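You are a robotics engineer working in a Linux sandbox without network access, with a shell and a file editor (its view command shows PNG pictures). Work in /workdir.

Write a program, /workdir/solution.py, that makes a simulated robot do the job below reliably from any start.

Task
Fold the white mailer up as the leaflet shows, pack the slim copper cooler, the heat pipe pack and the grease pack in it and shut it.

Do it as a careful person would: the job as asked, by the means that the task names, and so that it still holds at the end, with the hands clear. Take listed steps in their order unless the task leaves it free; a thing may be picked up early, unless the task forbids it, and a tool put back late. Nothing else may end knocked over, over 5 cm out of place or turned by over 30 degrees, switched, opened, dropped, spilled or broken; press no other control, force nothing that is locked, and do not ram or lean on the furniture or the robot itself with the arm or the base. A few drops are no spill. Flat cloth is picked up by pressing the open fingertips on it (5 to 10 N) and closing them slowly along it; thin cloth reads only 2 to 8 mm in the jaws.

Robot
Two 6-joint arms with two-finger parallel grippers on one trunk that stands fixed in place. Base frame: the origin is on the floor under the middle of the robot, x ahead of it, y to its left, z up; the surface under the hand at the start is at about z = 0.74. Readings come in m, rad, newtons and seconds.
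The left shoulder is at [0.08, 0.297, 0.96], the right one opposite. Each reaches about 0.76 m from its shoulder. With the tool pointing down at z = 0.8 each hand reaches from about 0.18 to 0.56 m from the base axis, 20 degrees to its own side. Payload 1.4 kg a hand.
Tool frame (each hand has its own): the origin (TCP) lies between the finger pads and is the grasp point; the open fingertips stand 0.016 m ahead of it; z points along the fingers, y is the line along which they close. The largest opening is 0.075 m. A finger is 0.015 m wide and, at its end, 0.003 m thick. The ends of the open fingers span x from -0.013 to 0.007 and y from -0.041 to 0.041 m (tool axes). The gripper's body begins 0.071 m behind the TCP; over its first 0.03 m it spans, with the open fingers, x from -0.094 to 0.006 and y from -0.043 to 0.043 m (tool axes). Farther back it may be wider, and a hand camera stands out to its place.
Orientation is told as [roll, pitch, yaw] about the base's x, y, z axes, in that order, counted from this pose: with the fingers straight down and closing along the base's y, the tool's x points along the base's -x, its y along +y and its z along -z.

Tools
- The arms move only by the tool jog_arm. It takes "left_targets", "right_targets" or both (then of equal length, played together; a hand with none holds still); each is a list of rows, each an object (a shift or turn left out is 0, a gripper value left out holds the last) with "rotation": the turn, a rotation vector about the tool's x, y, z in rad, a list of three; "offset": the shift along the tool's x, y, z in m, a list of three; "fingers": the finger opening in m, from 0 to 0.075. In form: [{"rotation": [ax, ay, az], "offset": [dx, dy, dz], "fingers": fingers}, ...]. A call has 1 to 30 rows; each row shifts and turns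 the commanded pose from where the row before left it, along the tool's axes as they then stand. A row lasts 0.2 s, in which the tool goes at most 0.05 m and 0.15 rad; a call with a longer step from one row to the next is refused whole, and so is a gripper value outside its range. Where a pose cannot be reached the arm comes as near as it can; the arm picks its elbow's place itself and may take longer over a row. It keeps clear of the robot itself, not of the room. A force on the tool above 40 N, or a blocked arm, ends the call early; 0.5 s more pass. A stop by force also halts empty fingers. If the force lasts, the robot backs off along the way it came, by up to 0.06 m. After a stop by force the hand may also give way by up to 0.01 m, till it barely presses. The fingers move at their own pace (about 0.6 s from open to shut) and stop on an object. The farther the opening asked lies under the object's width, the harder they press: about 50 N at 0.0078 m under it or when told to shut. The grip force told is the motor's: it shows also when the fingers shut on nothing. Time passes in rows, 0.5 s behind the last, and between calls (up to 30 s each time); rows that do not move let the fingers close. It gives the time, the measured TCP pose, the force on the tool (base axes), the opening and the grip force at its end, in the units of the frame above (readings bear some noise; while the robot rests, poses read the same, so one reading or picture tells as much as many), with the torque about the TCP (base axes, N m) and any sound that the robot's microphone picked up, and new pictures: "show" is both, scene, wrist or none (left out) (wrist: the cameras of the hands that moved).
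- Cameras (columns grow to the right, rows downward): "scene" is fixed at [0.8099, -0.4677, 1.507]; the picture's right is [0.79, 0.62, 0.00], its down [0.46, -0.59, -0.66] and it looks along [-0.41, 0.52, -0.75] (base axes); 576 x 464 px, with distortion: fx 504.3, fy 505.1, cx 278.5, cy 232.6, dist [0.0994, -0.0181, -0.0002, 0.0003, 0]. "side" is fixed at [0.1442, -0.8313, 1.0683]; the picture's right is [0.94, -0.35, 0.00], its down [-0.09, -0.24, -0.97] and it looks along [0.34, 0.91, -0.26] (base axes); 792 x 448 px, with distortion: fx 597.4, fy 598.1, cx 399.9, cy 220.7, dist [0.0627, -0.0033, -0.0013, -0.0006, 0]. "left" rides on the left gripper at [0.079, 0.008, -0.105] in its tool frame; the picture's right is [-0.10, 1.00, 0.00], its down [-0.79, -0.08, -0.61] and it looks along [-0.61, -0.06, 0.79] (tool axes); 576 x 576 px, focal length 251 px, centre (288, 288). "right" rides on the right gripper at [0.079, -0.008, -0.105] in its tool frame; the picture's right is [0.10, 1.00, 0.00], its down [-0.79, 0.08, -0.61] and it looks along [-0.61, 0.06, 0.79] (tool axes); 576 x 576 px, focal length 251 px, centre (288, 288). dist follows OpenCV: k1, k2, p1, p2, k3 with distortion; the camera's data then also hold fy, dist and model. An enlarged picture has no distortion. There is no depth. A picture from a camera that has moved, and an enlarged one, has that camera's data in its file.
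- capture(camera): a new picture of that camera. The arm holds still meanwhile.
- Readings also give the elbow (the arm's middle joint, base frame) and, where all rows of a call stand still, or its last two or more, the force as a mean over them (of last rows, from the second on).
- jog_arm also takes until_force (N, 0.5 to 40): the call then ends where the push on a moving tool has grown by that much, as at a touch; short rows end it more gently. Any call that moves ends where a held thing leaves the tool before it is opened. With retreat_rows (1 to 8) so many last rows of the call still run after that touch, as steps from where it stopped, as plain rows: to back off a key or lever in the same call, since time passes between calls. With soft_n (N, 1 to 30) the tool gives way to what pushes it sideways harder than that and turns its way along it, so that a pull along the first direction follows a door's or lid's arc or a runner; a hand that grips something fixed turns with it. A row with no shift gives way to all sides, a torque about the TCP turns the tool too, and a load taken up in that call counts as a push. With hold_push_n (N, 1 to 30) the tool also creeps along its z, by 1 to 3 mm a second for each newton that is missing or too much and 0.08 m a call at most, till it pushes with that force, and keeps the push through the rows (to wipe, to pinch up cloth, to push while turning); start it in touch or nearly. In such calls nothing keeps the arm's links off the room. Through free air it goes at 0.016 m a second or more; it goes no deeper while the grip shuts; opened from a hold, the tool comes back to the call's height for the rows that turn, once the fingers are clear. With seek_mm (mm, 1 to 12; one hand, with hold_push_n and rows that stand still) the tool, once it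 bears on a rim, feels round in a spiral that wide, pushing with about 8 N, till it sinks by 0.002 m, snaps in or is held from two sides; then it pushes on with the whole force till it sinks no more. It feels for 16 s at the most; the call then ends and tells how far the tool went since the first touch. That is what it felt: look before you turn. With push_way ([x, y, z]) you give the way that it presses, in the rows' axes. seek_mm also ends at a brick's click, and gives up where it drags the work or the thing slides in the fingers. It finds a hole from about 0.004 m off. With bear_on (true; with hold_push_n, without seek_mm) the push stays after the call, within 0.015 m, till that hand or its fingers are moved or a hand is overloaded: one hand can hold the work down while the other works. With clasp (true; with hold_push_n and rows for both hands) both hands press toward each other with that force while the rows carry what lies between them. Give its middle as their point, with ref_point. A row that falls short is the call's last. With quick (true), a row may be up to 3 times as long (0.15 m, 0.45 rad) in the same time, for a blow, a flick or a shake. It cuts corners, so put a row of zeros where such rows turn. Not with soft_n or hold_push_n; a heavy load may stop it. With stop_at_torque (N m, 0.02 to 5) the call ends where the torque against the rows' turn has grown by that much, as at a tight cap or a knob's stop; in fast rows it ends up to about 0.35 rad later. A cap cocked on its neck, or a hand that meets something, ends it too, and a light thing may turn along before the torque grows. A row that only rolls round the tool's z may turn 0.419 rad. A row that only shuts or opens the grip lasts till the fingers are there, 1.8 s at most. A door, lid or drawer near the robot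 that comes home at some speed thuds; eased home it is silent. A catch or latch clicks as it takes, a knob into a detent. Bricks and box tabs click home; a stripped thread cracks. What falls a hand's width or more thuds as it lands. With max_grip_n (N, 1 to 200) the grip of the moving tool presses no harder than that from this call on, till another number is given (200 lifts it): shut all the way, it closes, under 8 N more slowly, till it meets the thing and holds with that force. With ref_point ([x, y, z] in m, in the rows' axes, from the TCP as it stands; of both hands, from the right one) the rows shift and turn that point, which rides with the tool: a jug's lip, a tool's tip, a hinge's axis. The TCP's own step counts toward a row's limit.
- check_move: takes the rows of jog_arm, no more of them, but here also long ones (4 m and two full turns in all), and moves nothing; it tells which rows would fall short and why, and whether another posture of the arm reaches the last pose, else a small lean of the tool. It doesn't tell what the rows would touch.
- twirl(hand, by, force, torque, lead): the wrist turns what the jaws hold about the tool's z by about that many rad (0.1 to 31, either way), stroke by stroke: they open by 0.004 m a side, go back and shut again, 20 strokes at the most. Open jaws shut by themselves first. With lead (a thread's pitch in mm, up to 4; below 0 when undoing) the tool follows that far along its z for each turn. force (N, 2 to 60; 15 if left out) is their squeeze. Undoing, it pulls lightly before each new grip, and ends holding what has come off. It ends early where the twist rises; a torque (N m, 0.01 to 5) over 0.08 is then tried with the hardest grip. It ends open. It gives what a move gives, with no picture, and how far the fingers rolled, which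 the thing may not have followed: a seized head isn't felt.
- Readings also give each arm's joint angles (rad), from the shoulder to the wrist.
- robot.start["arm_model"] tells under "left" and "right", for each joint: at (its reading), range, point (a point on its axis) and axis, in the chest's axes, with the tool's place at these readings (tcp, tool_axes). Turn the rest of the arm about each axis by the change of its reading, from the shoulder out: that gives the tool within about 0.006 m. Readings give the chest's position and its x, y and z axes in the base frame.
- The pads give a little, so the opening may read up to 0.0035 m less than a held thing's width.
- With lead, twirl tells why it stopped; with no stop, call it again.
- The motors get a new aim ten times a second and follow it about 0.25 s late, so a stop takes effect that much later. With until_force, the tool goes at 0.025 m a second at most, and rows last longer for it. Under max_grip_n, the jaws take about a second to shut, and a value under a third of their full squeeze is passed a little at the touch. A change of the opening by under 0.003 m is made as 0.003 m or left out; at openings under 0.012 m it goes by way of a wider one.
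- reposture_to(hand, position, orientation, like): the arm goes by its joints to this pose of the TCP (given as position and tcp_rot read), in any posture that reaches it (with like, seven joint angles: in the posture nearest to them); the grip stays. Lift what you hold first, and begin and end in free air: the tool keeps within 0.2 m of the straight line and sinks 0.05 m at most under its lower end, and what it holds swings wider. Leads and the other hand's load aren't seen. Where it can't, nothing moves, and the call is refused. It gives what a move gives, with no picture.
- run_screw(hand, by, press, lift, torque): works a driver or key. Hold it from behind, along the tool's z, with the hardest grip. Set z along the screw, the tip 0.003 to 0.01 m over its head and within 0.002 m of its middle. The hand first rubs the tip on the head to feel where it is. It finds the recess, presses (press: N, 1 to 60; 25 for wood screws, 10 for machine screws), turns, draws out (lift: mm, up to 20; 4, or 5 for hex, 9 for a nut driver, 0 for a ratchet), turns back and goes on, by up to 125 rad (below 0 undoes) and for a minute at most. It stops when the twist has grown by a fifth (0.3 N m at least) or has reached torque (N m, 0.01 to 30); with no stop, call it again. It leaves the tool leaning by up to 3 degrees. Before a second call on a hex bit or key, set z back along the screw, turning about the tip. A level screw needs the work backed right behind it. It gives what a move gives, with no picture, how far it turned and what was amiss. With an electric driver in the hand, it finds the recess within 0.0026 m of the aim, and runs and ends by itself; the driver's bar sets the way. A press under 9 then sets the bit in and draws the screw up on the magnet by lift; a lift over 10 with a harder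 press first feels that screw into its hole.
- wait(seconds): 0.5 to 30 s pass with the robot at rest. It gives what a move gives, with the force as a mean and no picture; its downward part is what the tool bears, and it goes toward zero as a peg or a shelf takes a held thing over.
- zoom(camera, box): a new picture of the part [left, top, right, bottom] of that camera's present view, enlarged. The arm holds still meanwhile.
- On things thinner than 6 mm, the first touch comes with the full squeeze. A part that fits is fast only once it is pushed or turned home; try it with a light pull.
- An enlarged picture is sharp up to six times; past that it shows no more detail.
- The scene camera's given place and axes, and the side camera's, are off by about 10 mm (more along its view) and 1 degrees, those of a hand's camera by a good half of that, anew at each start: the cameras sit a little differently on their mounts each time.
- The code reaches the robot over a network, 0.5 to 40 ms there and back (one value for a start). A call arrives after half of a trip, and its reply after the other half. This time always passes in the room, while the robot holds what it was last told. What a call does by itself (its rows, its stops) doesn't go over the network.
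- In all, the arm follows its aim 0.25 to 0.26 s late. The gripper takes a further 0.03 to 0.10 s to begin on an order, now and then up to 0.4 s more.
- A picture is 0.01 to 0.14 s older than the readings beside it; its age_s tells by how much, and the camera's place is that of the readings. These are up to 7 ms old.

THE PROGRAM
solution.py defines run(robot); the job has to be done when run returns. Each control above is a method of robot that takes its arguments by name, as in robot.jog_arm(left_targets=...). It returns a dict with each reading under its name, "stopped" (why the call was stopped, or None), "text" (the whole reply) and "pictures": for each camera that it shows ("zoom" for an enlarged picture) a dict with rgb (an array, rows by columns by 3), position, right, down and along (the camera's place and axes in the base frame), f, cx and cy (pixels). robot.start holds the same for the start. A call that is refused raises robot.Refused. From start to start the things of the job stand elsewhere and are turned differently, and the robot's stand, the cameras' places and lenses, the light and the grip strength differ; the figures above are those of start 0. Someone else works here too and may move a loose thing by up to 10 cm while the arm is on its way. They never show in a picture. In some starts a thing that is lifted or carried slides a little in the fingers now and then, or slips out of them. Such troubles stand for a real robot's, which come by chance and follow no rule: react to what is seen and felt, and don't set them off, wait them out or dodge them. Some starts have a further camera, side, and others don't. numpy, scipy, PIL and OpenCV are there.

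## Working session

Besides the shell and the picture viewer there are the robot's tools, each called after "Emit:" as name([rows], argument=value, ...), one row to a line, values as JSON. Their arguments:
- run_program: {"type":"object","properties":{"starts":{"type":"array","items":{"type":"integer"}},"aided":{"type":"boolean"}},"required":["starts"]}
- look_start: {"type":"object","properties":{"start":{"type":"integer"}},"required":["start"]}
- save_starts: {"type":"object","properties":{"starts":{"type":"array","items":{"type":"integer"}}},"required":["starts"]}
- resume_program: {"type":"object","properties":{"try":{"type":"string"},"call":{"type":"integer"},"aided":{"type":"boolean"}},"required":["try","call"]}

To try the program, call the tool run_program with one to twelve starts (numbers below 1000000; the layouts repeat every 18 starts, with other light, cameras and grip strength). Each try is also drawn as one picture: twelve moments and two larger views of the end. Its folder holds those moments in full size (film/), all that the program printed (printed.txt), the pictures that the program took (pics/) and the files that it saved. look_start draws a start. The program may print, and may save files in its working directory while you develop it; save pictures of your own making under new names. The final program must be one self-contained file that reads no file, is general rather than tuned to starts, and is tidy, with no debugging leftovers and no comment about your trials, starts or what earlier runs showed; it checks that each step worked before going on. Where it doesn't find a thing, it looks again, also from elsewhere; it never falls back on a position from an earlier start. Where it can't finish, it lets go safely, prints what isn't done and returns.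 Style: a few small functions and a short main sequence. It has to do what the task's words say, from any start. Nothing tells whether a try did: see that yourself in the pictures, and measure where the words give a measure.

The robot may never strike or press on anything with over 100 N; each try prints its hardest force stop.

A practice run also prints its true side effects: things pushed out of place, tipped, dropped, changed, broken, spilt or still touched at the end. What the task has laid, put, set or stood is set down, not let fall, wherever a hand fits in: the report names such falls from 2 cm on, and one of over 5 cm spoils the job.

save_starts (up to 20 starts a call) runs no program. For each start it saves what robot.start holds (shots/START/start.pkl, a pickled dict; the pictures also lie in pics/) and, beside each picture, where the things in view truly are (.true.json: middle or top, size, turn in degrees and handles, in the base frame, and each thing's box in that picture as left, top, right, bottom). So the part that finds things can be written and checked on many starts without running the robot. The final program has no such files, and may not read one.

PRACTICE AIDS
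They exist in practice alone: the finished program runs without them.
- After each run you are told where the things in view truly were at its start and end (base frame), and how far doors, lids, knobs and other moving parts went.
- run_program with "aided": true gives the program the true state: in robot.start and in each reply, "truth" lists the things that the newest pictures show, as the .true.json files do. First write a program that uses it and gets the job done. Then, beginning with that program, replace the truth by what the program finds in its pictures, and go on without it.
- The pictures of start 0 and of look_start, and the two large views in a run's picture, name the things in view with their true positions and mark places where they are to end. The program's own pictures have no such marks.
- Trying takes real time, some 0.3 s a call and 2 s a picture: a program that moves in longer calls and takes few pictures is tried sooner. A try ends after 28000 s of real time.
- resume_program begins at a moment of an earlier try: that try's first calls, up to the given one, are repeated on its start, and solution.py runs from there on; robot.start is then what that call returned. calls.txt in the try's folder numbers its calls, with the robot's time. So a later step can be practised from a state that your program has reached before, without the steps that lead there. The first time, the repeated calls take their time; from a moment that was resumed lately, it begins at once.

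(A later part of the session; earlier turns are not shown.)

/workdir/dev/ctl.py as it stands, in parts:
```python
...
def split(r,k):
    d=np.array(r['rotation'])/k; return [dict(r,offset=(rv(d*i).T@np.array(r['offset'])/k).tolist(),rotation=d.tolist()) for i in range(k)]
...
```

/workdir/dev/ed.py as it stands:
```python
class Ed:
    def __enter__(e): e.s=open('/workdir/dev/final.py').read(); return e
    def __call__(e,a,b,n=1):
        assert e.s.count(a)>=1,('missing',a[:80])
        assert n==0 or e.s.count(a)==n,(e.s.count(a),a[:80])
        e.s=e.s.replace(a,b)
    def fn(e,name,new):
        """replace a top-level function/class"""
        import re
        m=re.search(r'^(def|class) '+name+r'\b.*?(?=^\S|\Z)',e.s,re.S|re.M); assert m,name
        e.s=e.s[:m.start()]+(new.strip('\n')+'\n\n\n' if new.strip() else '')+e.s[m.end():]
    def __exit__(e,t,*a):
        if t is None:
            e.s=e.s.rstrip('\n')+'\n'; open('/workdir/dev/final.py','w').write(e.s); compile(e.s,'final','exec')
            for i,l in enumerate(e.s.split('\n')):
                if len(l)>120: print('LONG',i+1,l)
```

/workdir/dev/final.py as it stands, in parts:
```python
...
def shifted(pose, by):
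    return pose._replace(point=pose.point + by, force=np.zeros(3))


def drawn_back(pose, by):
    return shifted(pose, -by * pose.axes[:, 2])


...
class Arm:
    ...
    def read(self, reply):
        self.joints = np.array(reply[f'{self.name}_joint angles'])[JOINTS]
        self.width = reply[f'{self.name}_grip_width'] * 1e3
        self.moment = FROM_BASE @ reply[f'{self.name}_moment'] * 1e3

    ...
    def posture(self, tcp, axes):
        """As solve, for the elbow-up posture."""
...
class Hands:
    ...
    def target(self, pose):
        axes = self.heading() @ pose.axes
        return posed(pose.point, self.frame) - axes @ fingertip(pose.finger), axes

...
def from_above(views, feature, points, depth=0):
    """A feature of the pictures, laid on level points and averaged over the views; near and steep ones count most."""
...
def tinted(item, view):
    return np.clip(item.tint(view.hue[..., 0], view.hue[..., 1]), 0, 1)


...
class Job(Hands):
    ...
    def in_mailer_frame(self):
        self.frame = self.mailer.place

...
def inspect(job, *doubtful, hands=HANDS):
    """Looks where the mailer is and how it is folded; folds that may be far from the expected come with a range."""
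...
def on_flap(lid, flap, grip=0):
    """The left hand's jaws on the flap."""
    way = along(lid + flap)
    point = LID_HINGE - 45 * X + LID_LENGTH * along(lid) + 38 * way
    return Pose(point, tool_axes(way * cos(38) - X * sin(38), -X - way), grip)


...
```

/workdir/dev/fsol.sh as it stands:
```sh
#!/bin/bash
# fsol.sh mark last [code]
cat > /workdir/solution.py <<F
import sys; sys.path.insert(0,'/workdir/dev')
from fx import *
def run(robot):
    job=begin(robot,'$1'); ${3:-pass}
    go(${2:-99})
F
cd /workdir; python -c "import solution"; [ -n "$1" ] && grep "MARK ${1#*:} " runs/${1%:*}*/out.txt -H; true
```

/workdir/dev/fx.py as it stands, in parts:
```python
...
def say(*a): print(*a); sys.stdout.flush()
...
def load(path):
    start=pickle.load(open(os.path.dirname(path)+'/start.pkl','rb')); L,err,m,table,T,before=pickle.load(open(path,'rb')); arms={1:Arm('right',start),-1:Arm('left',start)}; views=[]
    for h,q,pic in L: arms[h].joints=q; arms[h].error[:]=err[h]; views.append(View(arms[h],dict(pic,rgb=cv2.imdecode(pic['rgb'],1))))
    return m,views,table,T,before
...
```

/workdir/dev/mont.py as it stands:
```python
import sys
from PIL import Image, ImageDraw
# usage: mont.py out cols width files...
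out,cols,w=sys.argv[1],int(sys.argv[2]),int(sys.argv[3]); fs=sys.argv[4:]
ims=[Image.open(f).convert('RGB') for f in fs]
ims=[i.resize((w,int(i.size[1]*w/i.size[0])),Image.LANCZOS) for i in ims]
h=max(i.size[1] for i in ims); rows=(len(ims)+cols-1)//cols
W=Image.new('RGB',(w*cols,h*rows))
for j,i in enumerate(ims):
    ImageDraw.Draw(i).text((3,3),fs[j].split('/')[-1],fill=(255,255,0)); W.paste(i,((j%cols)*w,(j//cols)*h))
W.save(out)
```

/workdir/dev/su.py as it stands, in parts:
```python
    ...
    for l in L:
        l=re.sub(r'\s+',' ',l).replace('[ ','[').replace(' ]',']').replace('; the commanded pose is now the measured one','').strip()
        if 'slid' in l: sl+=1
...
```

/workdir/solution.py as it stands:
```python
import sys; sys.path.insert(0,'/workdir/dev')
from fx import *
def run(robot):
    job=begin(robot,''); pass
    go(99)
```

```bash
cd /workdir/dev; f(){ sed 's/  */ /g; s/; the commanded pose is now the measured one//; s/work_at:1193 attempt:1115 //' | cut -c1-210; }; for s in 1022 1025; do echo == $s; grep survey ../runs/125_start$s/out.txt | f; sed -n '/MARK 4 /,$p' ../runs/125_start$s/out.txt | f | head -26; done; echo == 1024;  sed -n '/MARK 13 /,/MARK 15/p' ../runs/125_start1024/out.txt | f
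```

```text
== 1022
 n01 t=40 survey at [-83.4 328.7 -8.9] err [-1.4 -0.3 0.1] c=100 edge 220.0
 n02 t=127 survey at [ 5.4 369.7 0.9] err [-1.6 -1.3 -0.1] c=114 edge 220.0
--- MARK 4 call 404 t 371 F 21 cpu 43 (loosen the left side)
 n10 t=409 inspect at [ 3.5 371.1 1.3] err [-1.5 -1.9 0.3] F=14/13 c=175
 n11 t=452 inspect at [ 4.9 375.2 3.4] err [-1.1 -0.8 -0.6] F=92/91 fe+=-36/-35 fe-=-36/-35 c=161
--- MARK 5 call 488 t 452 F 24 cpu 50 (fold the front wall)
 n12 t=490 inspect at [ 4.7 375. 3.6] err [-1.3 -1. -0.4] F=80/80 fe+=86/87 c=165
--- MARK 6 call 521 t 490 F 19 cpu 53 (fold the right front ear)
 n13 t=527 inspect at [ 5.1 374.9 3.5] err [-0.9 -1.1 -0.5] fe-=86/88 c=160
--- MARK 7 call 554 t 527 F 17 cpu 56 (fold the left front ear)
 n14 t=561 inspect at [ 4.8 375.5 3.6] err [-1.2 -0.5 -0.4] F=92/94 c=154
--- MARK 8 call 583 t 561 F 17 cpu 60 (set the front wall upright)
 n15 t=610 inspect at [ 5.4 374. 0.6] err [-0.6 -1. -0.4] B=89/87 be-=89/96 c=107
 n16 t=714 inspect at [ 0.3 372.7 -1.1] err [-0.7 -1.3 -0.1] F=90/91 be+=89/86 be-=92/91 i+=76/80 o+=49/48 t+=34/29 c=110
 STOP stopped in row 6 (right hand): the held thing left the tool <fold_side:1497 action:1487 steady_for:1477 raise_back_wall:1387> [-0.3, 0.0, -0.7] [0.3, -0.8, -0.1]
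 n17 t=753 inspect at [ 8.1 344.8 -0.3] err [ 7.1 10.8 -0.3] B=39/94 F=90/81 i+=75/86 c=80
 TROUBLE ("right hand would fall short: row 4, 5 (row 4: the arm would meet the robot's body; short by 0.003 m and 0.017 rad; no clear posture reaches the last pose from here; it does with the tool turned by [ 
 TROUBLE ("right hand would fall short: row 4, 5 (row 4: the arm would meet the robot's body; short by 0.004 m and 0.017 rad; no clear posture reaches the last pose from here; it does with the tool turned by [ 
 TROUBLE ("right hand would fall short: row 4, 5 (row 4: the arm would meet the robot's body; short by 0.003 m and 0.017 rad; no clear posture reaches the last pose from here; it does with the tool turned by [ 
 n18 t=843 inspect at [ 1. 340.8 -1.2] err [-2. -7.2 -0.2] F=89/100 i+=75/88 i-=10/22 t+=34/45 c=110
--- MARK 9 call 886 t 843 F 26 cpu 70 (fold the back wall and the right side)
 TROUBLE ("right hand would fall short: row 5 (row 5: the arm would meet the robot's body; short by 0.005 m and 0.017 rad; no clear posture reaches the last pose from here; it does with the tool turned by [-0. 
 n19 t=874 inspect at [ 3.1 384. 14.3] err [ 0.1 -6. 0.3] i+=75/87 c=82
 n20 t=909 inspect at [ -8.4 429.4 28.5] err [-3.4 -0.6 -0.6] B=24/13 F=92/95 i+=81/79 i-=10/19 t+=34/22 c=63
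 TROUBLE ("left hand would fall short: row 1, 2, 3, 4 (row 1: the arm would meet the robot's body; short by 0.006 m and 0.0 rad; no clear posture reaches the last pose from here; it does with the tool turned b 
 TROUBLE ("left hand would fall short: row 6 (row 6: the arm would meet the robot's body; short by 0.007 m and 0.0 rad; another posture of the arm reaches the last pose)",) <fold_side:1497 work_at:1193 attempt:
 n21 t=932 inspect at [ -8.7 435.7 28.7] err [-2.7 2.7 -0.3] B=24/2 i+=76/79 i-=10/22 t+=34/19 c=58
 n22 t=953 inspect at [-14. 490. 53.4] err [-1. -3. -0.6] B=24/9 fe-=86/94 i-=10/23 t+=34/19 c=66
== 1025
 n01 t=39 survey at [157.1 320.7 54.2] err [ 1.1 -8.3 0.2] c=89 edge 164.0
 n03 t=188 survey at [ 0.3 363.6 1.1] err [ 1.3 -8.4 0.1] c=98 edge 164.0
--- MARK 4 call 459 t 418 F 21 cpu 49 (loosen the left side)
 n11 t=455 inspect at [ 14.1 352.5 -0.2] err [ 2.1 -9.5 -0.2] c=174
 n12 t=491 inspect at [ 16.8 345.6 -0.9] err [ 1.8 -8.4 0.1] F=5/5 c=174
 slid at [ -5.9 367.6 0.9] err [-20.9 13.6 1.9] [186 170]
 n13 t=519 inspect at [ -5.4 371. 0.7] err [ 1.6 -9. -0.3] c=153
 n14 t=555 inspect at [ -4.8 370.5 0.9] err [ 1.2 -8.5 -0.1] F=16/16 c=148
 n15 t=597 inspect at [ -4.2 370.5 1.1] err [ 1.8 -8.5 0.1] F=92/92 fe+=-36/-35 fe-=-36/-36 c=150
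--- MARK 5 call 636 t 597 F 24 cpu 67 (fold the front wall)
 n16 t=634 inspect at [ -4.4 370.4 1.2] err [ 1.6 -8.6 0.2] F=83/82 fe+=88/87 c=137
--- MARK 6 call 669 t 634 F 19 cpu 70 (fold the right front ear)
 n17 t=671 inspect at [ -3.3 370.8 1.2] err [ 2.7 -8.2 0.2] fe-=88/88 c=134
--- MARK 7 call 702 t 671 F 18 cpu 72 (fold the left front ear)
 n18 t=703 inspect at [ -4.1 370.4 1.2] err [ 1.9 -8.6 0.2] F=92/92 c=138
--- MARK 8 call 731 t 703 F 18 cpu 75 (set the front wall upright)
 n19 t=750 inspect at [ -4.1 371.7 -0.1] err [ 1.9 -9.3 -0.1] B=90/87 c=86
 n20 t=850 inspect at [ -4.4 370.1 -0.1] err [ 2.6 -8.9 -0.1] i+=71/77 o+=48/48 t+=34/29 c=102
 n21 t=888 inspect at [ -0.6 358.7 -2.8] err [ 5.4 5.7 -0.8] B=67/81 F=91/80 i+=71/81 c=86
 n22 t=983 inspect at [ 3.1 365.8 -4.3] err [ 0.1 -20.2 -0.3] F=81/77 be+=95/95 o+=49/80 o-=6/2 t+=2/28 c=52
 TROUBLE ('the jaws missed the card',) <fold_side:1497 action:1487 steady_for:1477 raise_back_wall:1380 pinch:1353>
 n23 t=1036 inspect at [-40.9 365.4 -5.1] err [ 2.1 -7.6 -0.1] be+=56/94 o+=15/13 c=92
 TROUBLE ('the jaws missed the card',) <fold_side:1497 action:1487 steady_for:1477 raise_back_wall:1380 pinch:1353>
 n24 t=1070 inspect at [110.2 298.1 -22. ] err [ -3.8 -18.9 0. ] B=40/-2 F=75/81 be+=56/94 i-=12/33 o+=13/25 t+=1/11 c=55
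 TROUBLE ('the jaws missed the card',) <fold_side:1497 action:1487 steady_for:1477 raise_back_wall:1380 pinch:1353>
 n25 t=1111 inspect at [106.5 287.1 -17.6] err [ -2.5 -18.9 -0.6] B=39/-2 F=77/69 be+=56/94 be-=90/91 fe-=84/90 i-=12/37 o+=13/0 t+=1/11 c=58
 slid at [119.4 339.4 12. ] err [10.4 33.4 29. ] B=10/-2 F=92/69 be+=56/94 fe-=88/90 i-=12/37 o+=16/0 t+=1/11 [85 75]
 slid at [ 44.6 346.4 11.4] err [-0.4 -5.6 0.4] F=92/69 be+=51/94 i-=12/37 o+=16/0 t+=1/11 [78 85]
== 1024
--- MARK 13 call 1034 t 1065 F 18 cpu 97 (fold the flap)
 find slim c v1 s=0.68 [-293.5 703. 104. ] err [-0.5 10. -2. ]
 STOP stopped in row 12 (left hand): the held thing left the tool <pack:1174 attempt:1115 lay_in:1159 pick:1076 draw_nearer:1039 stroke:932> [2.0, 0.6, -0.2] [0.2, -1.1, 0.5]
 find slim c v8 s=0.54 [-303.5 651.5 34.5] err [ 2.5 -8.5 1.5]
 find slim c v8 s=0.81 [-319. 571. 35.5] err [ 3. -8. -0.5]
 find slim c v1 s=0.88 [-322.5 573. 35.5] err [-0.5 -6. -0.5]
 STOP stopped in row 5 (left hand): the held thing left the tool <pack:1174 attempt:1115 lay_in:1164> [0.2, 1.0, -1.1] [0.8, -0.1, 0.1]
 n27 t=1178 inspect at [ 3.6 375.9 0.8] err [ 3.6 -9.1 0.8] c=106
 tint area 491
--- MARK 14 call 1167 t 1178 F 17 cpu 102 (pack the slim copper cooler)
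 find heat p v1 s=0.81 [292.5 581.5 63. ] err [ 1.5 -4.5 0. ]
 n29 t=1222 inspect at [ 3.5 374.1 0.5] err [ 2.5 -9.9 0.5] c=102
 tint area 1331
--- MARK 15 call 1214 t 1222 F 15 cpu 105 (pack the heat pipe pack)
```

```bash
cd /workdir/dev; cat > /tmp/a.py <<'E'
import glob,re
for d in sorted(glob.glob('/workdir/runs/1[0-2][0-9]_*')):
    try: L=open(d+'/out.txt').read().split('\n')
    except: continue
    if not any('MARK 4 ' in l for l in L) or not any('MARK 8 ' in l for l in L): continue
    A={}; seg=0; out=''; t=[]; n=0; snd=[]
    for l in L:
        if 'MARK' in l:
            seg=int(l.split()[2])+1; 
            if 8<=seg-1<=10: t.append(int(l.split(' t ')[1].split()[0]))
            if seg==9: out=' '.join(f'{k}={A.get(k)}' for k in ('F','fe+','fe-','be+','be-','i+')); out+=' up' if t[0]-tp>1 else '   '
            tp=int(l.split(' t ')[1].split()[0])
        elif ' inspect ' in l:
            A.update({m[0]:m[1] for m in re.findall(r'(\S+)=(-?\d+)/',l)})
            if seg==9 and not n: n=1; out+=' | '+re.sub(r'\s+',' ',l[l.index('at'):l.index(' c=')]).replace('[ ','[')
    print(d.split('/')[-1][:3],d.split('start')[-1].rjust(4),out,[b-a for a,b in zip(t,t[1:])])
E
python /tmp/a.py | tail -34
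```

```text
103   13 F=85 fe+=88 fe-=87 be+=92 be-=89 i+=99 up | at [-0.3 372. 0.5] err [-2.3 -2. 0.5] F=88/87 i+=100/90 t+=80/90 [70, 52]
103   17 F=82 fe+=87 fe-=85 be+=91 be-=90 i+=99 up | at [7.9 372.9 1.2] err [1.9 -10.1 0.2] F=88/90 i+=101/90 t+=80/90 [72, 54]
103    5 F=86 fe+=89 fe-=87 be+=90 be-=91 i+=98 up | at [-2.4 367.8 -0.6] err [-1.4 -2.2 0.4] F=88/90 i+=100/90 t+=81/90 [71, 51]
111   19 F=92 fe+=87 fe-=85 be+=92 be-=93 i+=11 up | at [1.1 373.6 2.6] err [-2.9 -2.4 -0.4] B=90/87 be-=87/93 [92, 70]
111   20 F=86 fe+=87 fe-=88 be+=91 be-=92 i+=11    | at [-1.7 369.8 -0.1] err [3.3 -15.2 -0.1] B=88/87 [94, 70]
111   24 F=85 fe+=87 fe-=87 be+=93 be-=92 i+=11    | at [0.7 370.7 -0.3] err [4.7 -5.3 -0.3] B=90/87 [97, 72]
111   26 F=84 fe+=87 fe-=88 be+=92 be-=93 i+=11    | at [7.1 368.8 0.6] err [-1.9 -11.2 0.6] B=89/86 be-=89/94 [94, 72]
111   28 F=92 fe+=88 fe-=88 be+=92 be-=93 i+=8 up | at [0.2 366.2 -0.1] err [-0.8 2.2 -0.1] B=88/86 [97, 71]
111   30 F=85 fe+=88 fe-=87 be+=92 be-=93 i+=11    | at [1. 373.5 3.2] err [-3. 4.5 1.2] B=89/84 be-=88/94 [93, 174]
111   33 F=88 fe+=75 fe-=87 be+=90 be-=92 i+=12 up | at [-2.2 373.6 -0.1] err [-1.2 -11.4 -0.1] B=89/87 []
111   34 F=84 fe+=88 fe-=87 be+=93 be-=90 i+=11    | at [1.3 370.7 -0.5] err [2.3 -9.3 0.5] B=89/87 [92, 71]
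113   21 F=92 fe+=87 fe-=88 be+=94 be-=94 i+=10 up | at [-1.3 392.5 -0.8] err [-1.3 1.5 0.2] B=90/88 be+=90/96 [95, 72]
113   23 F=92 fe+=88 fe-=87 be+=92 be-=92 i+=11 up | at [0.6 370. 0. ] err [-1.4 -4. 0. ] B=89/86 [100, 74]
113   25 F=92 fe+=86 fe-=88 be+=92 be-=92 i+=7 up | at [-1.6 366.3 -0.7] err [1.4 3.3 0.3] B=89/86 [97, 71]
113   27 F=92 fe+=87 fe-=87 be+=92 be-=92 i+=11 up | at [3.7 369.4 -0.3] err [3.7 5.4 -0.3] B=89/87 be-=89/93 [94, 71]
113   29 F=88 fe+=87 fe-=85 be+=93 be-=92 i+=8 up | at [1.3 369.7 -0.5] err [-3.7 3.7 -0.5] B=90/84 [96, 70]
113   32 F=92 fe+=88 fe-=86 be+=92 be-=94 i+=10 up | at [8.1 366.7 0.9] err [-0.9 -0.3 -0.1] B=88/85 be-=89/91 [95, 71]
113   33 F=91 fe+=88 fe-=87 be+=92 be-=92 i+=7 up | at [2.1 370.3 -0. ] err [-0.9 -10.7 -0. ] B=90/87 [94, 72]
113   35 F=92 fe+=87 fe-=87 be+=93 be-=92 i+=12 up | at [1.2 373.6 1.1] err [2.2 -8.4 0.1] B=90/88 be-=89/91 [99, 73]
116 1009 F=92 fe+=86 fe-=86 be+=93 be-=93 i+=9 up | at [2.3 368.1 0.6] err [-2.7 -2.9 0.6] B=89/86 be-=89/93 [97, 101]
116 1016 F=92 fe+=87 fe-=88 be+=93 be-=91 i+=8 up | at [0.2 364.2 -0.9] err [-0.8 -9.8 0.1] B=88/85 [100, 72]
125 1011 F=92 fe+=88 fe-=87 be+=94 be-=93 i+=9 up | at [0.5 393.9 1.1] err [-1.5 0.9 0.1] B=90/87 be+=91/95 be-=90/90 [97, 73]
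125 1017 F=89 fe+=87 fe-=86 be+=91 be-=93 i+=8 up | at [4. 370.8 1.5] err [3. 3.8 0.5] B=90/87 be-=88/95 [99, 72]
125 1018 F=88 fe+=87 fe-=86 be+=93 be-=92 i+=10 up | at [0.2 365.8 -0. ] err [-1.8 1.8 -0. ] B=89/86 [94, 70]
125 1019 F=92 fe+=88 fe-=88 be+=92 be-=92 i+=12 up | at [-0.3 364.7 -0.3] err [-3.3 1.7 0.7] B=88/85 [96, 72]
125 1020 F=92 fe+=88 fe-=86 be+=92 be-=91 i+=11 up | at [-2.9 359.5 -0.7] err [-1.9 7.5 0.3] B=88/85 [97, 72]
125 1021 F=92 fe+=87 fe-=86 be+=92 be-=92 i+=7 up | at [4.8 373.3 2.7] err [-2.2 -1.7 -0.3] B=89/87 be-=87/92 [126, 73]
125 1022 F=92 fe+=86 fe-=86 be+=92 be-=92 i+=15 up | at [5.4 374. 0.6] err [-0.6 -1. -0.4] B=89/87 be-=89/96 [282]
125 1023 F=90 fe+=87 fe-=88 be+=92 be-=91 i+=10 up | at [0.7 371.7 1.3] err [-0.3 -11.3 0.3] B=89/87 [95, 71]
125 1024 F=91 fe+=88 fe-=86 be+=92 be-=91 i+=11 up | at [0.7 372.4 1.1] err [2.7 -9.6 0.1] B=88/85 [93, 71]
125 1025 F=92 fe+=88 fe-=88 be+=92 be-=93 i+=15 up | at [-4.1 371.7 -0.1] err [1.9 -9.3 -0.1] B=90/87 []
```

```bash
cd /workdir/dev; cat > inj.py <<'E'
from fx import *
def once():
    st=F.seat
    def seat(job,side): st(job,side); say('clicks',job.clicks); raise KeyError('end')
    F.seat=seat
E
./fsol.sh 125_start1022:8 9 "S.verbose=True; S.spy=['roll:','seat:']; S.cam='scene'; import inj; inj.once()"
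```

```text
runs/125_start1022/out.txt:--- MARK 8 call 583 t 561 F 17 cpu 60 (set the front wall upright)
```

Emit:
resume_program(try="125_start1022", call=583, aided=true)

```text
start 1022: the program ran to its end; ended at 644 s after 103 calls; force stops 1, the hardest at 40 N; side effects: parcel left back ear is still touched; picture: runs/126_start1022/film.png
truly, at the start (base frame, m): white mailer middle [0.329, 0.082, 0.741], turned -99.0 degrees; slim copper cooler middle [0.627, 0.226, 0.748], turned 80.0 degrees; white mailer inside top [0.333, 0.082, 0.743], turned -99.0 degrees; heat pipe pack middle [0.615, -0.246, 0.748], turned 95.0 degrees; grease pack middle [0.481, 0.334, 0.748], turned -166.0 degrees; white mailer left outer wall middle [0.349, 0.208, 0.741], turned to -0.0 degrees (shut 90.0, open 0.0); white mailer left wall top middle [0.355, 0.245, 0.741], turned to 0.0 degrees (shut 90.0, open 0.0); white mailer left inner wall middle [0.36, 0.282, 0.741], turned to 0.0 degrees (shut 90.0, open 0.0); white mailer left front ear middle [0.259, 0.21, 0.741], turned to -0.0 degrees (shut 90.0, open 0.0); white mailer right outer wall middle [0.309, -0.044, 0.741], turned to -0.0 degrees (shut 90.0, open 0.0); white mailer right wall top middle [0.304, -0.08, 0.741], turned to 0.0 degrees (shut 90.0, open 0.0); white mailer left back ear middle [0.435, 0.182, 0.741], turned to 0.0 degrees (shut 90.0, open 0.0); white mailer right front ear middle [0.223, -0.017, 0.741], turned to -0.0 degrees (shut 90.0, open 0.0); white mailer right inner wall middle [0.298, -0.117, 0.741], turned to 0.0 degrees (shut 90.0, open 0.0); white mailer front wall middle [0.24, 0.096, 0.741], turned to 0.0 degrees (shut 90.0, open 0.0); white mailer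 right back ear middle [0.399, -0.045, 0.741], turned to 0.0 degrees (shut 90.0, open 0.0)
truly, at the end (base frame, m): white mailer middle [0.375, -0.001, 0.742], turned -91.0 degrees; slim copper cooler middle [0.627, 0.226, 0.748], turned 80.0 degrees; white mailer inside top [0.379, -0.001, 0.743], turned -91.0 degrees; heat pipe pack middle [0.615, -0.246, 0.748], turned 95.0 degrees; grease pack middle [0.481, 0.334, 0.748], turned -166.0 degrees; white mailer left back ear middle [0.407, 0.087, 0.774], turned to 92.0 degrees (shut 90.0, open 0.0); white mailer right inner wall middle [0.372, -0.111, 0.812], turned to 75.7 degrees (shut 90.0, open 0.0); white mailer left front ear middle [0.345, 0.091, 0.774], turned to 86.0 degrees (shut 90.0, open 0.0); white mailer left outer wall middle [0.377, 0.126, 0.742], turned to 0.3 degrees (shut 90.0, open 0.0); white mailer right front ear middle [0.341, -0.092, 0.774], turned to 86.6 degrees (shut 90.0, open 0.0); white mailer right wall top middle [0.372, -0.141, 0.795], turned to 32.0 degrees (shut 90.0, open 0.0); white mailer right lid wing middle [0.427, -0.109, 0.864], turned to 0.0 degrees (shut 90.0, open 0.0); white mailer right outer wall middle [0.372, -0.118, 0.767], turned to 47.3 degrees (shut 90.0, open 0.0); white mailer right back ear middle [0.404, -0.092, 0.774], turned to 89.0 degrees (shut 90.0, open 0.0); white mailer left wall top middle [0.378, 0.164, 0.742], turned to 0.1 degrees (shut 90.0, open 0.0); white mailer left lid wing middle [0.432, 0.105, 0.864], turned to 0.0 degrees (shut 90.0, open 0.0)
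truly, parts that move: white mailer left outer wall turns from 90 (shut) to 0 (open) degrees: -0 at the start, -0.1 to 0.4 on the way, 0.3 at the end; white mailer left wall top turns from 90 (shut) to 0 (open) degrees: 0 at the start, 0 to 4.2 on the way, 0.1 at the end; white mailer left inner wall turns from 90 (shut) to 0 (open) degrees: 0 at the start, 0 to 28 on the way, 9.8 at the end; white mailer left front ear turns from 90 (shut) to 0 (open) degrees: -0 at the start, -68.5 to 150 on the way, 86 at the end; white mailer right outer wall turns from 90 (shut) to 0 (open) degrees: -0 at the start, -0 to 90.5 on the way, 47.3 at the end; white mailer right wall top turns from 90 (shut) to 0 (open) degrees: 0 at the start, 0 to 60.1 on the way, 32 at the end; white mailer left back ear turns from 90 (shut) to 0 (open) degrees: 0 at the start, 0 to 157 on the way, 92 at the end; white mailer right front ear turns from 90 (shut) to 0 (open) degrees: -0 at the start, -68.5 to 149.2 on the way, 86.6 at the end
```

```bash
cd /workdir; sed 's/  */ /g' runs/126_start1022/out.txt | cut -c1-170 | sed -n '/inspect/,$p'; ls runs/126_start1022
```

```text
 n01 t=607 inspect at [ 3.5 374.5 0.2] err [-1.5 -1.5 -0.8] B=90/87 c=108
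 R [250. -8. 10.] e [-2.7 -4.7 -1.2] F [-1. 0. -2.] w 0.0 M [ 0. 90. -70.] rot [-0.9 0.6 -0.1] swing_up:1453>
 >> e02 be-=90 | [ 5. 376. 1.] swing_up:1453>
 R [228. -8. 4.] e [ 0.7 -0.7 0.3] F [ 7. 4. -3.] w 0.0 M [ -70. -130. 50.] rot [-0.1 0.5 -0.5] swing_up:1454>
 >> e03 | [ 5. 376. 1.] swing_up:1454>
 R [ 76. -8. 124.] e [-1. -4.6 -0.9] F [3. 0. 5.] w 69.9 M [-100. 60. 130.] rot [-0.6 0.8 0.7] swing_up:1455>
 >> e04 fe+=89 i+=28 o+=85 t+=8 | [ 5. 377. 1.] swing_up:1455>
 R [64. -8. 71.] e [ 3.2 -0. -7.4] F [1. 1. 7.] w 39.9 M [-240. 130. 20.] rot [-0.5 0.3 -0.3] swing_up:1457>
 >> e05 i+=100 o+=90 t+=20 | [ 3. 378. 1.] swing_up:1457>
 R [72. -8. 52.] e [-1.1 0.7 -2.5] F [ 1. -1. -3.] w 27.6 M [ 30. 210. -40.] rot [0.2 0.7 0. ] roll:1470>
 >> e06 be+=90 i+=130 t+=16 | [ 3. 378. 1.] roll:1470>
 R [64. -8. 11.] e [-1.7 3.8 2.7] F [ 6. -5. 5.] w 30.3 M [ 30. 130. 140.] rot [ 1. 0.5 -0.1] roll:1471>
 >> e07 F=90 i+=136 t+=22 | [ 3. 378. 1.] roll:1471>
 R [90. -8. 10.] e [0.2 4.8 2.5] F [-5. 3. -3.] w 8.4 M [ 10. -160. -20.] rot [ 1. -0.2 0.1] seat:1436>
 >> e08 i+=124 t+=56 | [ 3. 378. 1.] seat:1436>
 R [90. -8. 10.] e [0.2 4.8 2.5] F [-3. 4. -1.] w 9.0 M [ 20. -40. -50.] rot [ 1. -0.2 0.1] seat:1437>
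 >> e09 i+=121 t+=59 | [ 3. 377. 1.] seat:1437>
 R [90. -8. 6.] e [ 0.2 1.5 -3.1] F [-1. 1. 17.] w 9.3 M [-10. -80. -70.] rot [0.4 0.1 0.5] seat:1439>
 >> e10 | [ 3. 377. 1.] seat:1439>
 R [ 90. -43. 88.] e [-1. 0.8 -2.4] F [ 1. 0. -5.] w 26.4 M [ 10. 130. 150.] rot [ 0.3 0.2 -0.2] seat:1441>
 >> e11 be-=92 fe+=87 i+=77 o+=53 t+=32 | [ 1. 374. -1.] seat:1441>
 R [ 87 -20 85] e [-1. -0.9 -0.2] F [-0. -1. -4.] w 0.0 M [190. -60. 100.] rot [-0.4 -0.1 0.1] seat:1443>
 >> e12 o+=50 | [ 1. 374. -1.] seat:1443>
 R [ 87 -20 72] e [ 1.9 -6.3 -4.4] F [-0. -2. 24.] w 0.0 M [-100. -30. -30.] rot [-1. -0.2 0.4] seat:1445>
 >> e13 i+=87 o+=47 t+=34 | [ 1. 375. -1.] seat:1445>
 R [ 87 -20 90] e [ 0.6 -0.4 -1.1] F [-0. -1. -3.] w 0.0 M [ 70. 210. -50.] rot [0.4 0.2 0.2] seat:1446>
 >> e14 i+=76 t+=32 | [ 1. 375. -1.] seat:1446>
clicks 0
FAILED fold the back wall and the right side KeyError('end') ['fold_side:1497', 'work_at:1193', 'attempt:1115', 'action:1491', 'seat:4']
calls.txt
e02.png
e03.png
e04.png
e05.png
e06.png
e07.png
e08.png
e09.png
e10.png
e11.png
e12.png
e13.png
e14.png
film
film.png
n01_inspect.pkl
out.txt
pics
printed.txt
solution.py
start.pkl
```

```bash
cd /workdir; grep -l ">> e.*\(swing_up\|roll\|seat\)" runs/*/out.txt | tail -8; f=$(grep -l ">> e.*seat" runs/*/out.txt | grep -v 126_ | tail -1); echo $f; grep -h ">> e\|SOUND" $f | sed 's/  */ /g' | cut -c1-140 | head -40; echo; grep -h "SOUND" runs/12[5]*/out.txt runs/113*/out.txt | sed 's/.*SOUND//; s/<fold_side.*action:[0-9]*//' | sort | uniq -c
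```

```text
runs/107_start14/out.txt
runs/108_start14/out.txt
runs/110_start14/out.txt
runs/112_start33/out.txt
runs/126_start1022/out.txt
runs/112_start33/out.txt
 >> e02 | [ -4. 384. -1.] swing_up:1421>
 >> e03 | [ -4. 384. -1.] swing_up:1422>
 >> e04 fe+=89 i+=24 o+=86 t+=9 | [ -4. 384. -1.] swing_up:1423>
 >> e05 fe+=90 i+=42 o+=90 t+=52 | [ -5. 384. -1.] swing_up:1425>
 >> e06 i+=63 o+=88 t+=73 | [ -5. 384. -1.] roll:1438>
 >> e07 F=82 i+=83 t+=77 | [ -5. 384. -1.] roll:1439>
 >> e08 be-=94 i+=111 o+=90 t+=69 | [ -6. 384. -2.] seat:1404>
 >> e09 | [ -6. 384. -2.] seat:1405>
 >> e10 | [ -6. 384. -2.] seat:1407>
 >> e11 fe+=81 i+=65 o+=51 t+=42 | [ -7. 382. -3.] seat:1409>
 >> e12 o+=50 | [ -7. 382. -3.] seat:1411>
 >> e13 i+=74 o+=47 t+=44 | [ -7. 382. -3.] seat:1413>
 >> e14 i+=64 t+=42 | [ -7. 382. -3.] seat:1414>
 >> e15 fe+=89 i+=62 o+=88 t+=40 | [ -7. 382. -3.] gather_up:1431>
 >> e16 be-=97 o+=90 w+=-2 | [ -9. 380. -4.] gather_up:1432>
 >> e17 i+=93 t+=59 | [ -9. 380. -4.] roll:1438>
 >> e18 be-=95 i+=102 | [ -7. 383. -2.] roll:1439>
 >> e19 i+=119 t+=60 | [ -7. 383. -3.] seat:1404>
 >> e20 | [ -7. 383. -3.] seat:1405>
 >> e21 | [ -7. 383. -3.] seat:1407>
 >> e22 fe+=80 i+=71 o+=51 t+=42 | [ -7. 383. -3.] seat:1409>
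 >> e23 w+=-1 | [ -7. 383. -3.] seat:1411>
 >> e24 i+=75 | [ -7. 383. -3.] seat:1413>
 >> e25 i+=71 | [ -7. 383. -3.] seat:1414>
 >> e26 fe+=89 i+=65 o+=86 t+=38 | [ -7. 383. -3.] gather_up:1431>
 >> e27 be-=96 o+=89 | [ -9. 381. -4.] gather_up:1432>
 >> e28 i+=96 t+=55 | [ -9. 381. -4.] roll:1438>
 >> e29 i+=106 | [ -7. 383. -3.] roll:1439>
 >> e30 i+=122 t+=58 | [ -7. 383. -3.] seat:1404>
 >> e31 | [ -7. 383. -3.] seat:1405>
 >> e32 | [ -7. 383. -3.] seat:1407>
 >> e33 fe+=79 i+=72 o+=51 t+=41 | [ -7. 382. -3.] seat:1409>
 >> e34 | [ -7. 382. -3.] seat:1411>
 >> e35 i+=75 | [ -7. 382. -3.] seat:1413>
 >> e36 i+=73 | [ -7. 382. -3.] seat:1414>

     16  click, click  seat:1407>
     16  click, click  seat:1439>
```

```bash
cd /workdir/runs/126_start1022; python /workdir/dev/mont.py /workdir/pics/m.png 4 330 e04.png e05.png e06.png e07.png e09.png e10.png e11.png e13.png
```

```text
(no output)
```

View /workdir/pics/m.png

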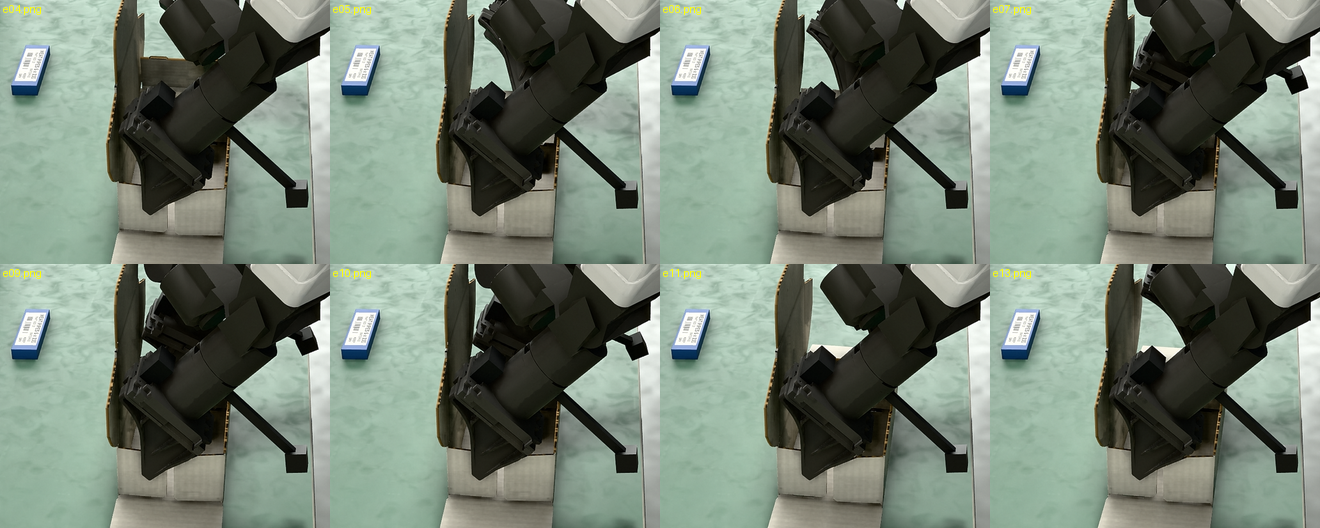

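```bash
cd /workdir/dev; cp final.py old/final_125.py; cat > /tmp/e.py <<'E'
from ed import *
with Ed() as e:
    e("np.interp(angle, [40, 90], [52, 29])","np.interp(angle, [60, 90], [20, 29])")
    e('"""The fingertip behind the inner wall, which is bent by the angle over the top of the ears."""','"""The fingertip behind the inner wall, bent by the angle over the ears. Pushed low, the lower crease gives way."""')
    e("""    return 4 * from_above(inspect(job)[:2], lambda view: tinted(item, view), inside).sum() > 400""",
      """    coloured = np.prod(item.size) - np.prod(item.label or 0)
    return 4 * from_above(inspect(job)[:2], partial(tinted, item), inside).sum() > .45 * coloured""")
E
python - < /tmp/e.py; cat > /tmp/k.py <<'E'
import pickle, numpy as np
import final as F
from final import *
np.set_printoptions(precision=0,suppress=True,linewidth=200)
j,calls,start,shown=pickle.load(open('/workdir/runs/125_start1011/mark_12.pkl','rb'))
arm=j.arms[-1]
for y in (365,400,415):
  j.mailer.place[:]=0,y,-.05; j.in_mailer_frame()
  for lid,flap in ((2,10),(2,0),(2,-6),(2,-13),(6,-38)):
    s=on_flap(lid,flap,44)
    r=[arm.posture(*j.target(p)) for p in (shifted(s,[-110,-35,25]),drawn_back(s,45),s)]
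    print(y,lid,flap,np.array([m for q,m in r]),*[np.degrees(q) for q,m in r])
  print('  bend',np.array([arm.posture(*j.target(p))[1] for p in (on_flap(2,25),on_flap(-30,55),on_flap(-55,80),on_flap(-80,105),on_flap(-44,59),drawn_back(on_flap(-44,59),45),shifted(on_flap(-44,59),[-120,-60,40]))]))
E
python - < /tmp/k.py; ./fsol.sh 125_start1022:8 10 "S.verbose=True; S.spy=['roll:','seat:']; S.cam='scene'"
```

```text
365 2 10 [0. 0. 0.] [ 13.   1. 104.  56.  54. -79.] [ 26.  10.  93.  51.  59. -65.] [ 29.  14.  96.  42.  61. -61.]
365 2 0 [0. 0. 0.] [ 12.  12.  90.  69.  52. -80.] [ 23.  22.  75.  66.  55. -66.] [ 27.  24.  81.  56.  56. -62.]
365 2 -6 [0. 0. 0.] [ 11.  19.  82.  78.  51. -80.] [ 22.  30.  62.  77.  52. -67.] [ 26.  30.  71.  66.  53. -63.]
365 2 -13 [ 9. 10.  0.] [ 11.  23.  77.  81.  50. -78.] [ 21.  36.  56.  81.  50. -65.] [ 24.  39.  57.  78.  50. -64.]
365 6 -38 [48. 49. 34.] [ 10.  28.  75.  81.  46. -68.] [ 18.  43.  52.  81.  42. -56.] [ 22.  46.  52.  81.  42. -56.]
  bend [0. 0. 0. 0. 0. 0. 0.]
400 2 10 [0. 0. 0.] [ 12.   9.  95.  58.  54. -80.] [ 23.  18.  83.  54.  58. -67.] [ 27.  21.  86.  45.  59. -64.]
400 2 0 [0. 0. 0.] [ 11.  20.  80.  73.  52. -81.] [ 21.  31.  62.  72.  54. -68.] [ 25.  32.  69.  62.  55. -64.]
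400 2 -6 [1. 4. 0.] [ 10.  27.  70.  81.  51. -81.] [ 20.  39.  49.  81.  52. -68.] [ 24.  40.  55.  73.  53. -65.]
400 2 -13 [16. 19.  7.] [ 10.  29.  69.  81.  50. -78.] [ 19.  41.  47.  81.  50. -65.] [ 23.  47.  45.  81.  50. -64.]
400 6 -38 [55. 59. 44.] [  9.  34.  67.  81.  46. -67.] [ 17.  48.  43.  81.  42. -55.] [ 20.  51.  44.  81.  42. -54.]
  bend [0. 0. 0. 0. 0. 0. 0.]
415 2 10 [0. 0. 0.] [ 11.  12.  91.  59.  54. -81.] [ 22.  21.  79.  56.  58. -68.] [ 26.  24.  82.  47.  59. -65.]
415 2 0 [0. 0. 0.] [ 10.  23.  75.  74.  52. -82.] [ 21.  35.  55.  75.  54. -69.] [ 24.  36.  62.  65.  55. -65.]
415 2 -6 [4. 8. 0.] [ 10.  29.  67.  81.  51. -81.] [ 20.  41.  45.  81.  52. -68.] [ 23.  45.  47.  77.  53. -66.]
415 2 -13 [19. 23. 11.] [ 10.  31.  65.  81.  50. -77.] [ 19.  44.  43.  81.  50. -65.] [ 22.  49.  41.  81.  50. -64.]
415 6 -38 [58. 63. 49.] [  9.  36.  63.  81.  46. -66.] [ 16.  51.  39.  81.  41. -54.] [ 20.  53.  40.  81.  42. -54.]
  bend [0. 0. 0. 0. 0. 0. 0.]
runs/125_start1022/out.txt:--- MARK 8 call 583 t 561 F 17 cpu 60 (set the front wall upright)
```

Emit:
resume_program(try="125_start1022", call=583, aided=true)

```text
start 1022: the program ran to its end; ended at 731 s after 197 calls; force stops 0; side effects: none; picture: runs/127_start1022/film.png
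truly, at the start (base frame, m): white mailer middle [0.329, 0.082, 0.741], turned -99.0 degrees; slim copper cooler middle [0.627, 0.226, 0.748], turned 80.0 degrees; white mailer inside top [0.333, 0.082, 0.743], turned -99.0 degrees; heat pipe pack middle [0.615, -0.246, 0.748], turned 95.0 degrees; grease pack middle [0.481, 0.334, 0.748], turned -166.0 degrees; white mailer left outer wall middle [0.349, 0.208, 0.741], turned to -0.0 degrees (shut 90.0, open 0.0); white mailer left wall top middle [0.355, 0.245, 0.741], turned to 0.0 degrees (shut 90.0, open 0.0); white mailer left inner wall middle [0.36, 0.282, 0.741], turned to 0.0 degrees (shut 90.0, open 0.0); white mailer left front ear middle [0.259, 0.21, 0.741], turned to -0.0 degrees (shut 90.0, open 0.0); white mailer right outer wall middle [0.309, -0.044, 0.741], turned to -0.0 degrees (shut 90.0, open 0.0); white mailer right wall top middle [0.304, -0.08, 0.741], turned to 0.0 degrees (shut 90.0, open 0.0); white mailer left back ear middle [0.435, 0.182, 0.741], turned to 0.0 degrees (shut 90.0, open 0.0); white mailer right front ear middle [0.223, -0.017, 0.741], turned to -0.0 degrees (shut 90.0, open 0.0); white mailer right inner wall middle [0.298, -0.117, 0.741], turned to 0.0 degrees (shut 90.0, open 0.0); white mailer front wall middle [0.24, 0.096, 0.741], turned to 0.0 degrees (shut 90.0, open 0.0); white mailer right back ear middle [0.399, -0.045, 0.741], turned to 0.0 degrees (shut 90.0, open 0.0)
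truly, at the end (base frame, m): white mailer middle [0.378, 0.0, 0.742], turned -88.0 degrees; slim copper cooler middle [0.627, 0.226, 0.748], turned 80.0 degrees; white mailer inside top [0.382, 0.0, 0.743], turned -88.0 degrees; heat pipe pack middle [0.615, -0.246, 0.748], turned 95.0 degrees; grease pack middle [0.481, 0.334, 0.748], turned -166.0 degrees; white mailer left lid wing middle [0.432, 0.11, 0.864], turned to 0.0 degrees (shut 90.0, open 0.0); white mailer right lid wing middle [0.44, -0.105, 0.864], turned to 0.0 degrees (shut 90.0, open 0.0); white mailer tuck flap middle [0.438, 0.002, 0.95], turned to -0.0 degrees (shut 90.0, open 0.0); white mailer left wall top middle [0.375, 0.09, 0.809], turned to 94.9 degrees (shut 90.0, open 0.0); white mailer right wall top middle [0.381, -0.09, 0.809], turned to 92.7 degrees (shut 90.0, open 0.0); white mailer lid middle [0.436, 0.002, 0.864], turned to -1.4 degrees (shut 90.0, open 0.0); white mailer left front ear middle [0.344, 0.089, 0.774], turned to 89.5 degrees (shut 90.0, open 0.0); white mailer right front ear middle [0.35, -0.091, 0.774], turned to 89.5 degrees (shut 90.0, open 0.0); white mailer left outer wall middle [0.375, 0.094, 0.776], turned to 89.6 degrees (shut 90.0, open 0.0); white mailer left inner wall middle [0.375, 0.087, 0.775], turned to 85.5 degrees (shut 90.0, open 0.0); white mailer right outer wall middle [0.381, -0.093, 0.776], turned to 89.6 degrees (shut 90.0, open 0.0)
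truly, parts that move: white mailer left outer wall turns from 90 (shut) to 0 (open) degrees: -0 at the start, -0 to 90.4 on the way, 89.6 at the end; white mailer left wall top turns from 90 (shut) to 0 (open) degrees: 0 at the start, 0 to 99.5 on the way, 94.9 at the end; white mailer left inner wall turns from 90 (shut) to 0 (open) degrees: 0 at the start, 0 to 110.1 on the way, 85.5 at the end; white mailer left front ear turns from 90 (shut) to 0 (open) degrees: -0 at the start, -0 to 90 on the way, 89.5 at the end; white mailer right outer wall turns from 90 (shut) to 0 (open) degrees: -0 at the start, -0 to 90.4 on the way, 89.6 at the end; white mailer right wall top turns from 90 (shut) to 0 (open) degrees: 0 at the start, 0 to 98.9 on the way, 92.7 at the end; white mailer left back ear turns from 90 (shut) to 0 (open) degrees: 0 at the start, 0 to 91.4 on the way, 89.5 at the end; white mailer right front ear turns from 90 (shut) to 0 (open) degrees: -0 at the start, -0 to 90 on the way, 89.5 at the end
```

```bash
cd /workdir; sed 's/  */ /g' runs/127_start1022/out.txt | cut -c1-150 | sed -n '/inspect/,$p' | grep -v "seat:14[4-9]\|let_go\|steady_for" | head -60
```

```text
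 n01 t=607 inspect at [ 3.3 374.2 1. ] err [-0.7 -0.8 -0. ] B=90/87 be-=89/93 c=101
 R [250. -8. 10.] e [-2. -3.4 -1.2] F [-4. -2. 3.] w 0.0 M [ 60. 80. -70.] rot [-0.6 0.4 -0.2] swing_up:1454>
 >> e02 | [ 4. 376. 1.] swing_up:1454>
 R [228. -8. 4.] e [0.1 0.1 0.5] F [ 5. 4. -3.] w 0.0 M [-120. -170. 50.] rot [ 0.3 0.4 -0.4] swing_up:1455>
 >> e03 | [ 4. 376. 1.] swing_up:1455>
 R [ 76. -8. 124.] e [-1. -4.9 -1.1] F [3. 1. 5.] w 69.9 M [-110. 20. 160.] rot [-0.6 0.7 0.6] swing_up:1456>
 >> e04 fe+=89 i+=28 o+=85 t+=9 | [ 5. 377. 2.] swing_up:1456>
 R [64. -8. 71.] e [ 2.5 -3.2 -8.3] F [ 3. -5. 7.] w 39.9 M [-100. 120. 140.] rot [-1.2 0.4 -0.4] swing_up:1458>
 >> e05 i+=47 o+=90 t+=68 | [ 5. 377. 2.] swing_up:1458>
 R [72. -8. 52.] e [ 0.3 -2. -2.3] F [ 3. -1. -1.] w 26.7 M [ 10. 240. 30.] rot [-0.3 0.7 0.1] roll:1471>
 >> e06 t+=99 | [ 4. 377. 2.] roll:1471>
 R [64. -8. 11.] e [0. 3.9 2. ] F [ 6. -5. 3.] w 29.7 M [ 60. 160. 150.] rot [ 1. 0.6 -0.1] roll:1472>
 >> e07 F=90 be+=90 i+=61 | [ 4. 377. 2.] roll:1472>
 R [90. -8. 10.] e [0.5 4.8 2.7] F [-3. 2. -2.] w 8.4 M [ -0. -150. -30.] rot [ 1.2 0. -0.2] seat:1437>
 >> e08 i+=110 t+=70 | [ 3. 377. 2.] seat:1437>
 R [90. -8. 10.] e [0.6 5.4 2.8] F [-4. 3. -2.] w 9.0 M [-30. -50. -50.] rot [ 1.2 0.1 -0.2] seat:1438>
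 >> e09 | [ 3. 377. 2.] seat:1438>
 R [ 91. 356. 105.] e [ 0.6 -0.7 -1.6] F [ 0. 0. -5.] w 0.0 M [ 20. 160. 0.] rot [0.3 0.1 0.1] rise:816>
 L [-90. 344. 105.] e [ 1.1 1.5 -0.5] F [ 1. 2. -6.] w 26.1 M [ 50. -90. -100.] rot [-0.1 -0.1 0.4] rise:816>
 n15 t=657 inspect at [ 2.1 375.2 1.5] err [-0.9 -1.8 -0.5] c=86
--- MARK 9 call 700 t 657 F 25 cpu 6 (fold the back wall and the right side)
 n16 t=676 inspect at [ -2.9 376.8 1.9] err [-0.9 -0.2 -0.1] c=48
 L [-250. -8. 10.] e [ 1.5 1.6 -0.8] F [ 2. -0. -3.] w 0.0 M [-180. 50. 30.] rot [-0.3 -0.1 0.5] swing_up:1454>
 >> e17 | [ -2. 377. 2.] swing_up:1454>
 L [-228. -8. 4.] e [ 1.9 -1.2 0.7] F [-6. 5. -5.] w 0.0 M [-70. 30. -40.] rot [-0.9 -0.4 0.3] swing_up:1455>
 >> e18 | [ -2. 377. 2.] swing_up:1455>
 L [-76. -8. 124.] e [ 1.6 -1.9 -2.4] F [-2. -0. 5.] w 70.2 M [-130. -50. -120.] rot [-1.1 -0.1 -0. ] swing_up:1456>
 >> e19 fe-=90 i-=19 o-=90 t-=7 | [ -2. 378. 2.] swing_up:1456>
 L [-64. -8. 71.] e [-1.8 -2.6 -5.5] F [-4. -5. 6.] w 40.2 M [ -90. -110. -110.] rot [-1.3 0.5 0.6] swing_up:1458>
 >> e20 i-=29 t-=77 | [ -1. 378. 2.] swing_up:1458>
 L [-72. -8. 52.] e [ 0.1 -1.4 0.9] F [-4. -1. 1.] w 27.0 M [ -10. -160. -40.] rot [-0.5 -0.1 -0.1] roll:1471>
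 >> e21 i-=40 t-=100 | [ -1. 378. 2.] roll:1471>
 L [-64. -8. 11.] e [-0.4 5.9 4.2] F [-8. -5. 5.] w 29.1 M [ 10. -140. -120.] rot [1.1 0.2 0.4] roll:1472>
 >> e22 i-=61 | [ -1. 378. 2.] roll:1472>
 L [-90. -8. 10.] e [-1.3 7.1 4.8] F [ 2. 2. -2.] w 8.4 M [ 230. -110. 60.] rot [1.2 0.6 0.7] seat:1437>
 >> e23 i-=110 t-=70 | [ -0. 378. 2.] seat:1437>
 L [-90. -8. 10.] e [-1.5 7.1 4.8] F [ 2. 2. -2.] w 9.0 M [60. 20. 80.] rot [1.2 0.7 0.6] seat:1438>
 >> e24 | [ -0. 378. 2.] seat:1438>
 L [-88. 356. 105.] e [ 0.8 1.3 -4.3] F [-0. 0. -5.] w 0.0 M [ 30. -230. 0.] rot [-0.4 0.5 -0.2] rise:816>
 n30 t=731 inspect at [ -0.5 377.1 1.7] err [-0.5 -0.9 -0.3] c=86
--- MARK 10 call 780 t 731 F 23 cpu 13 (fold the left side)
DONE
```

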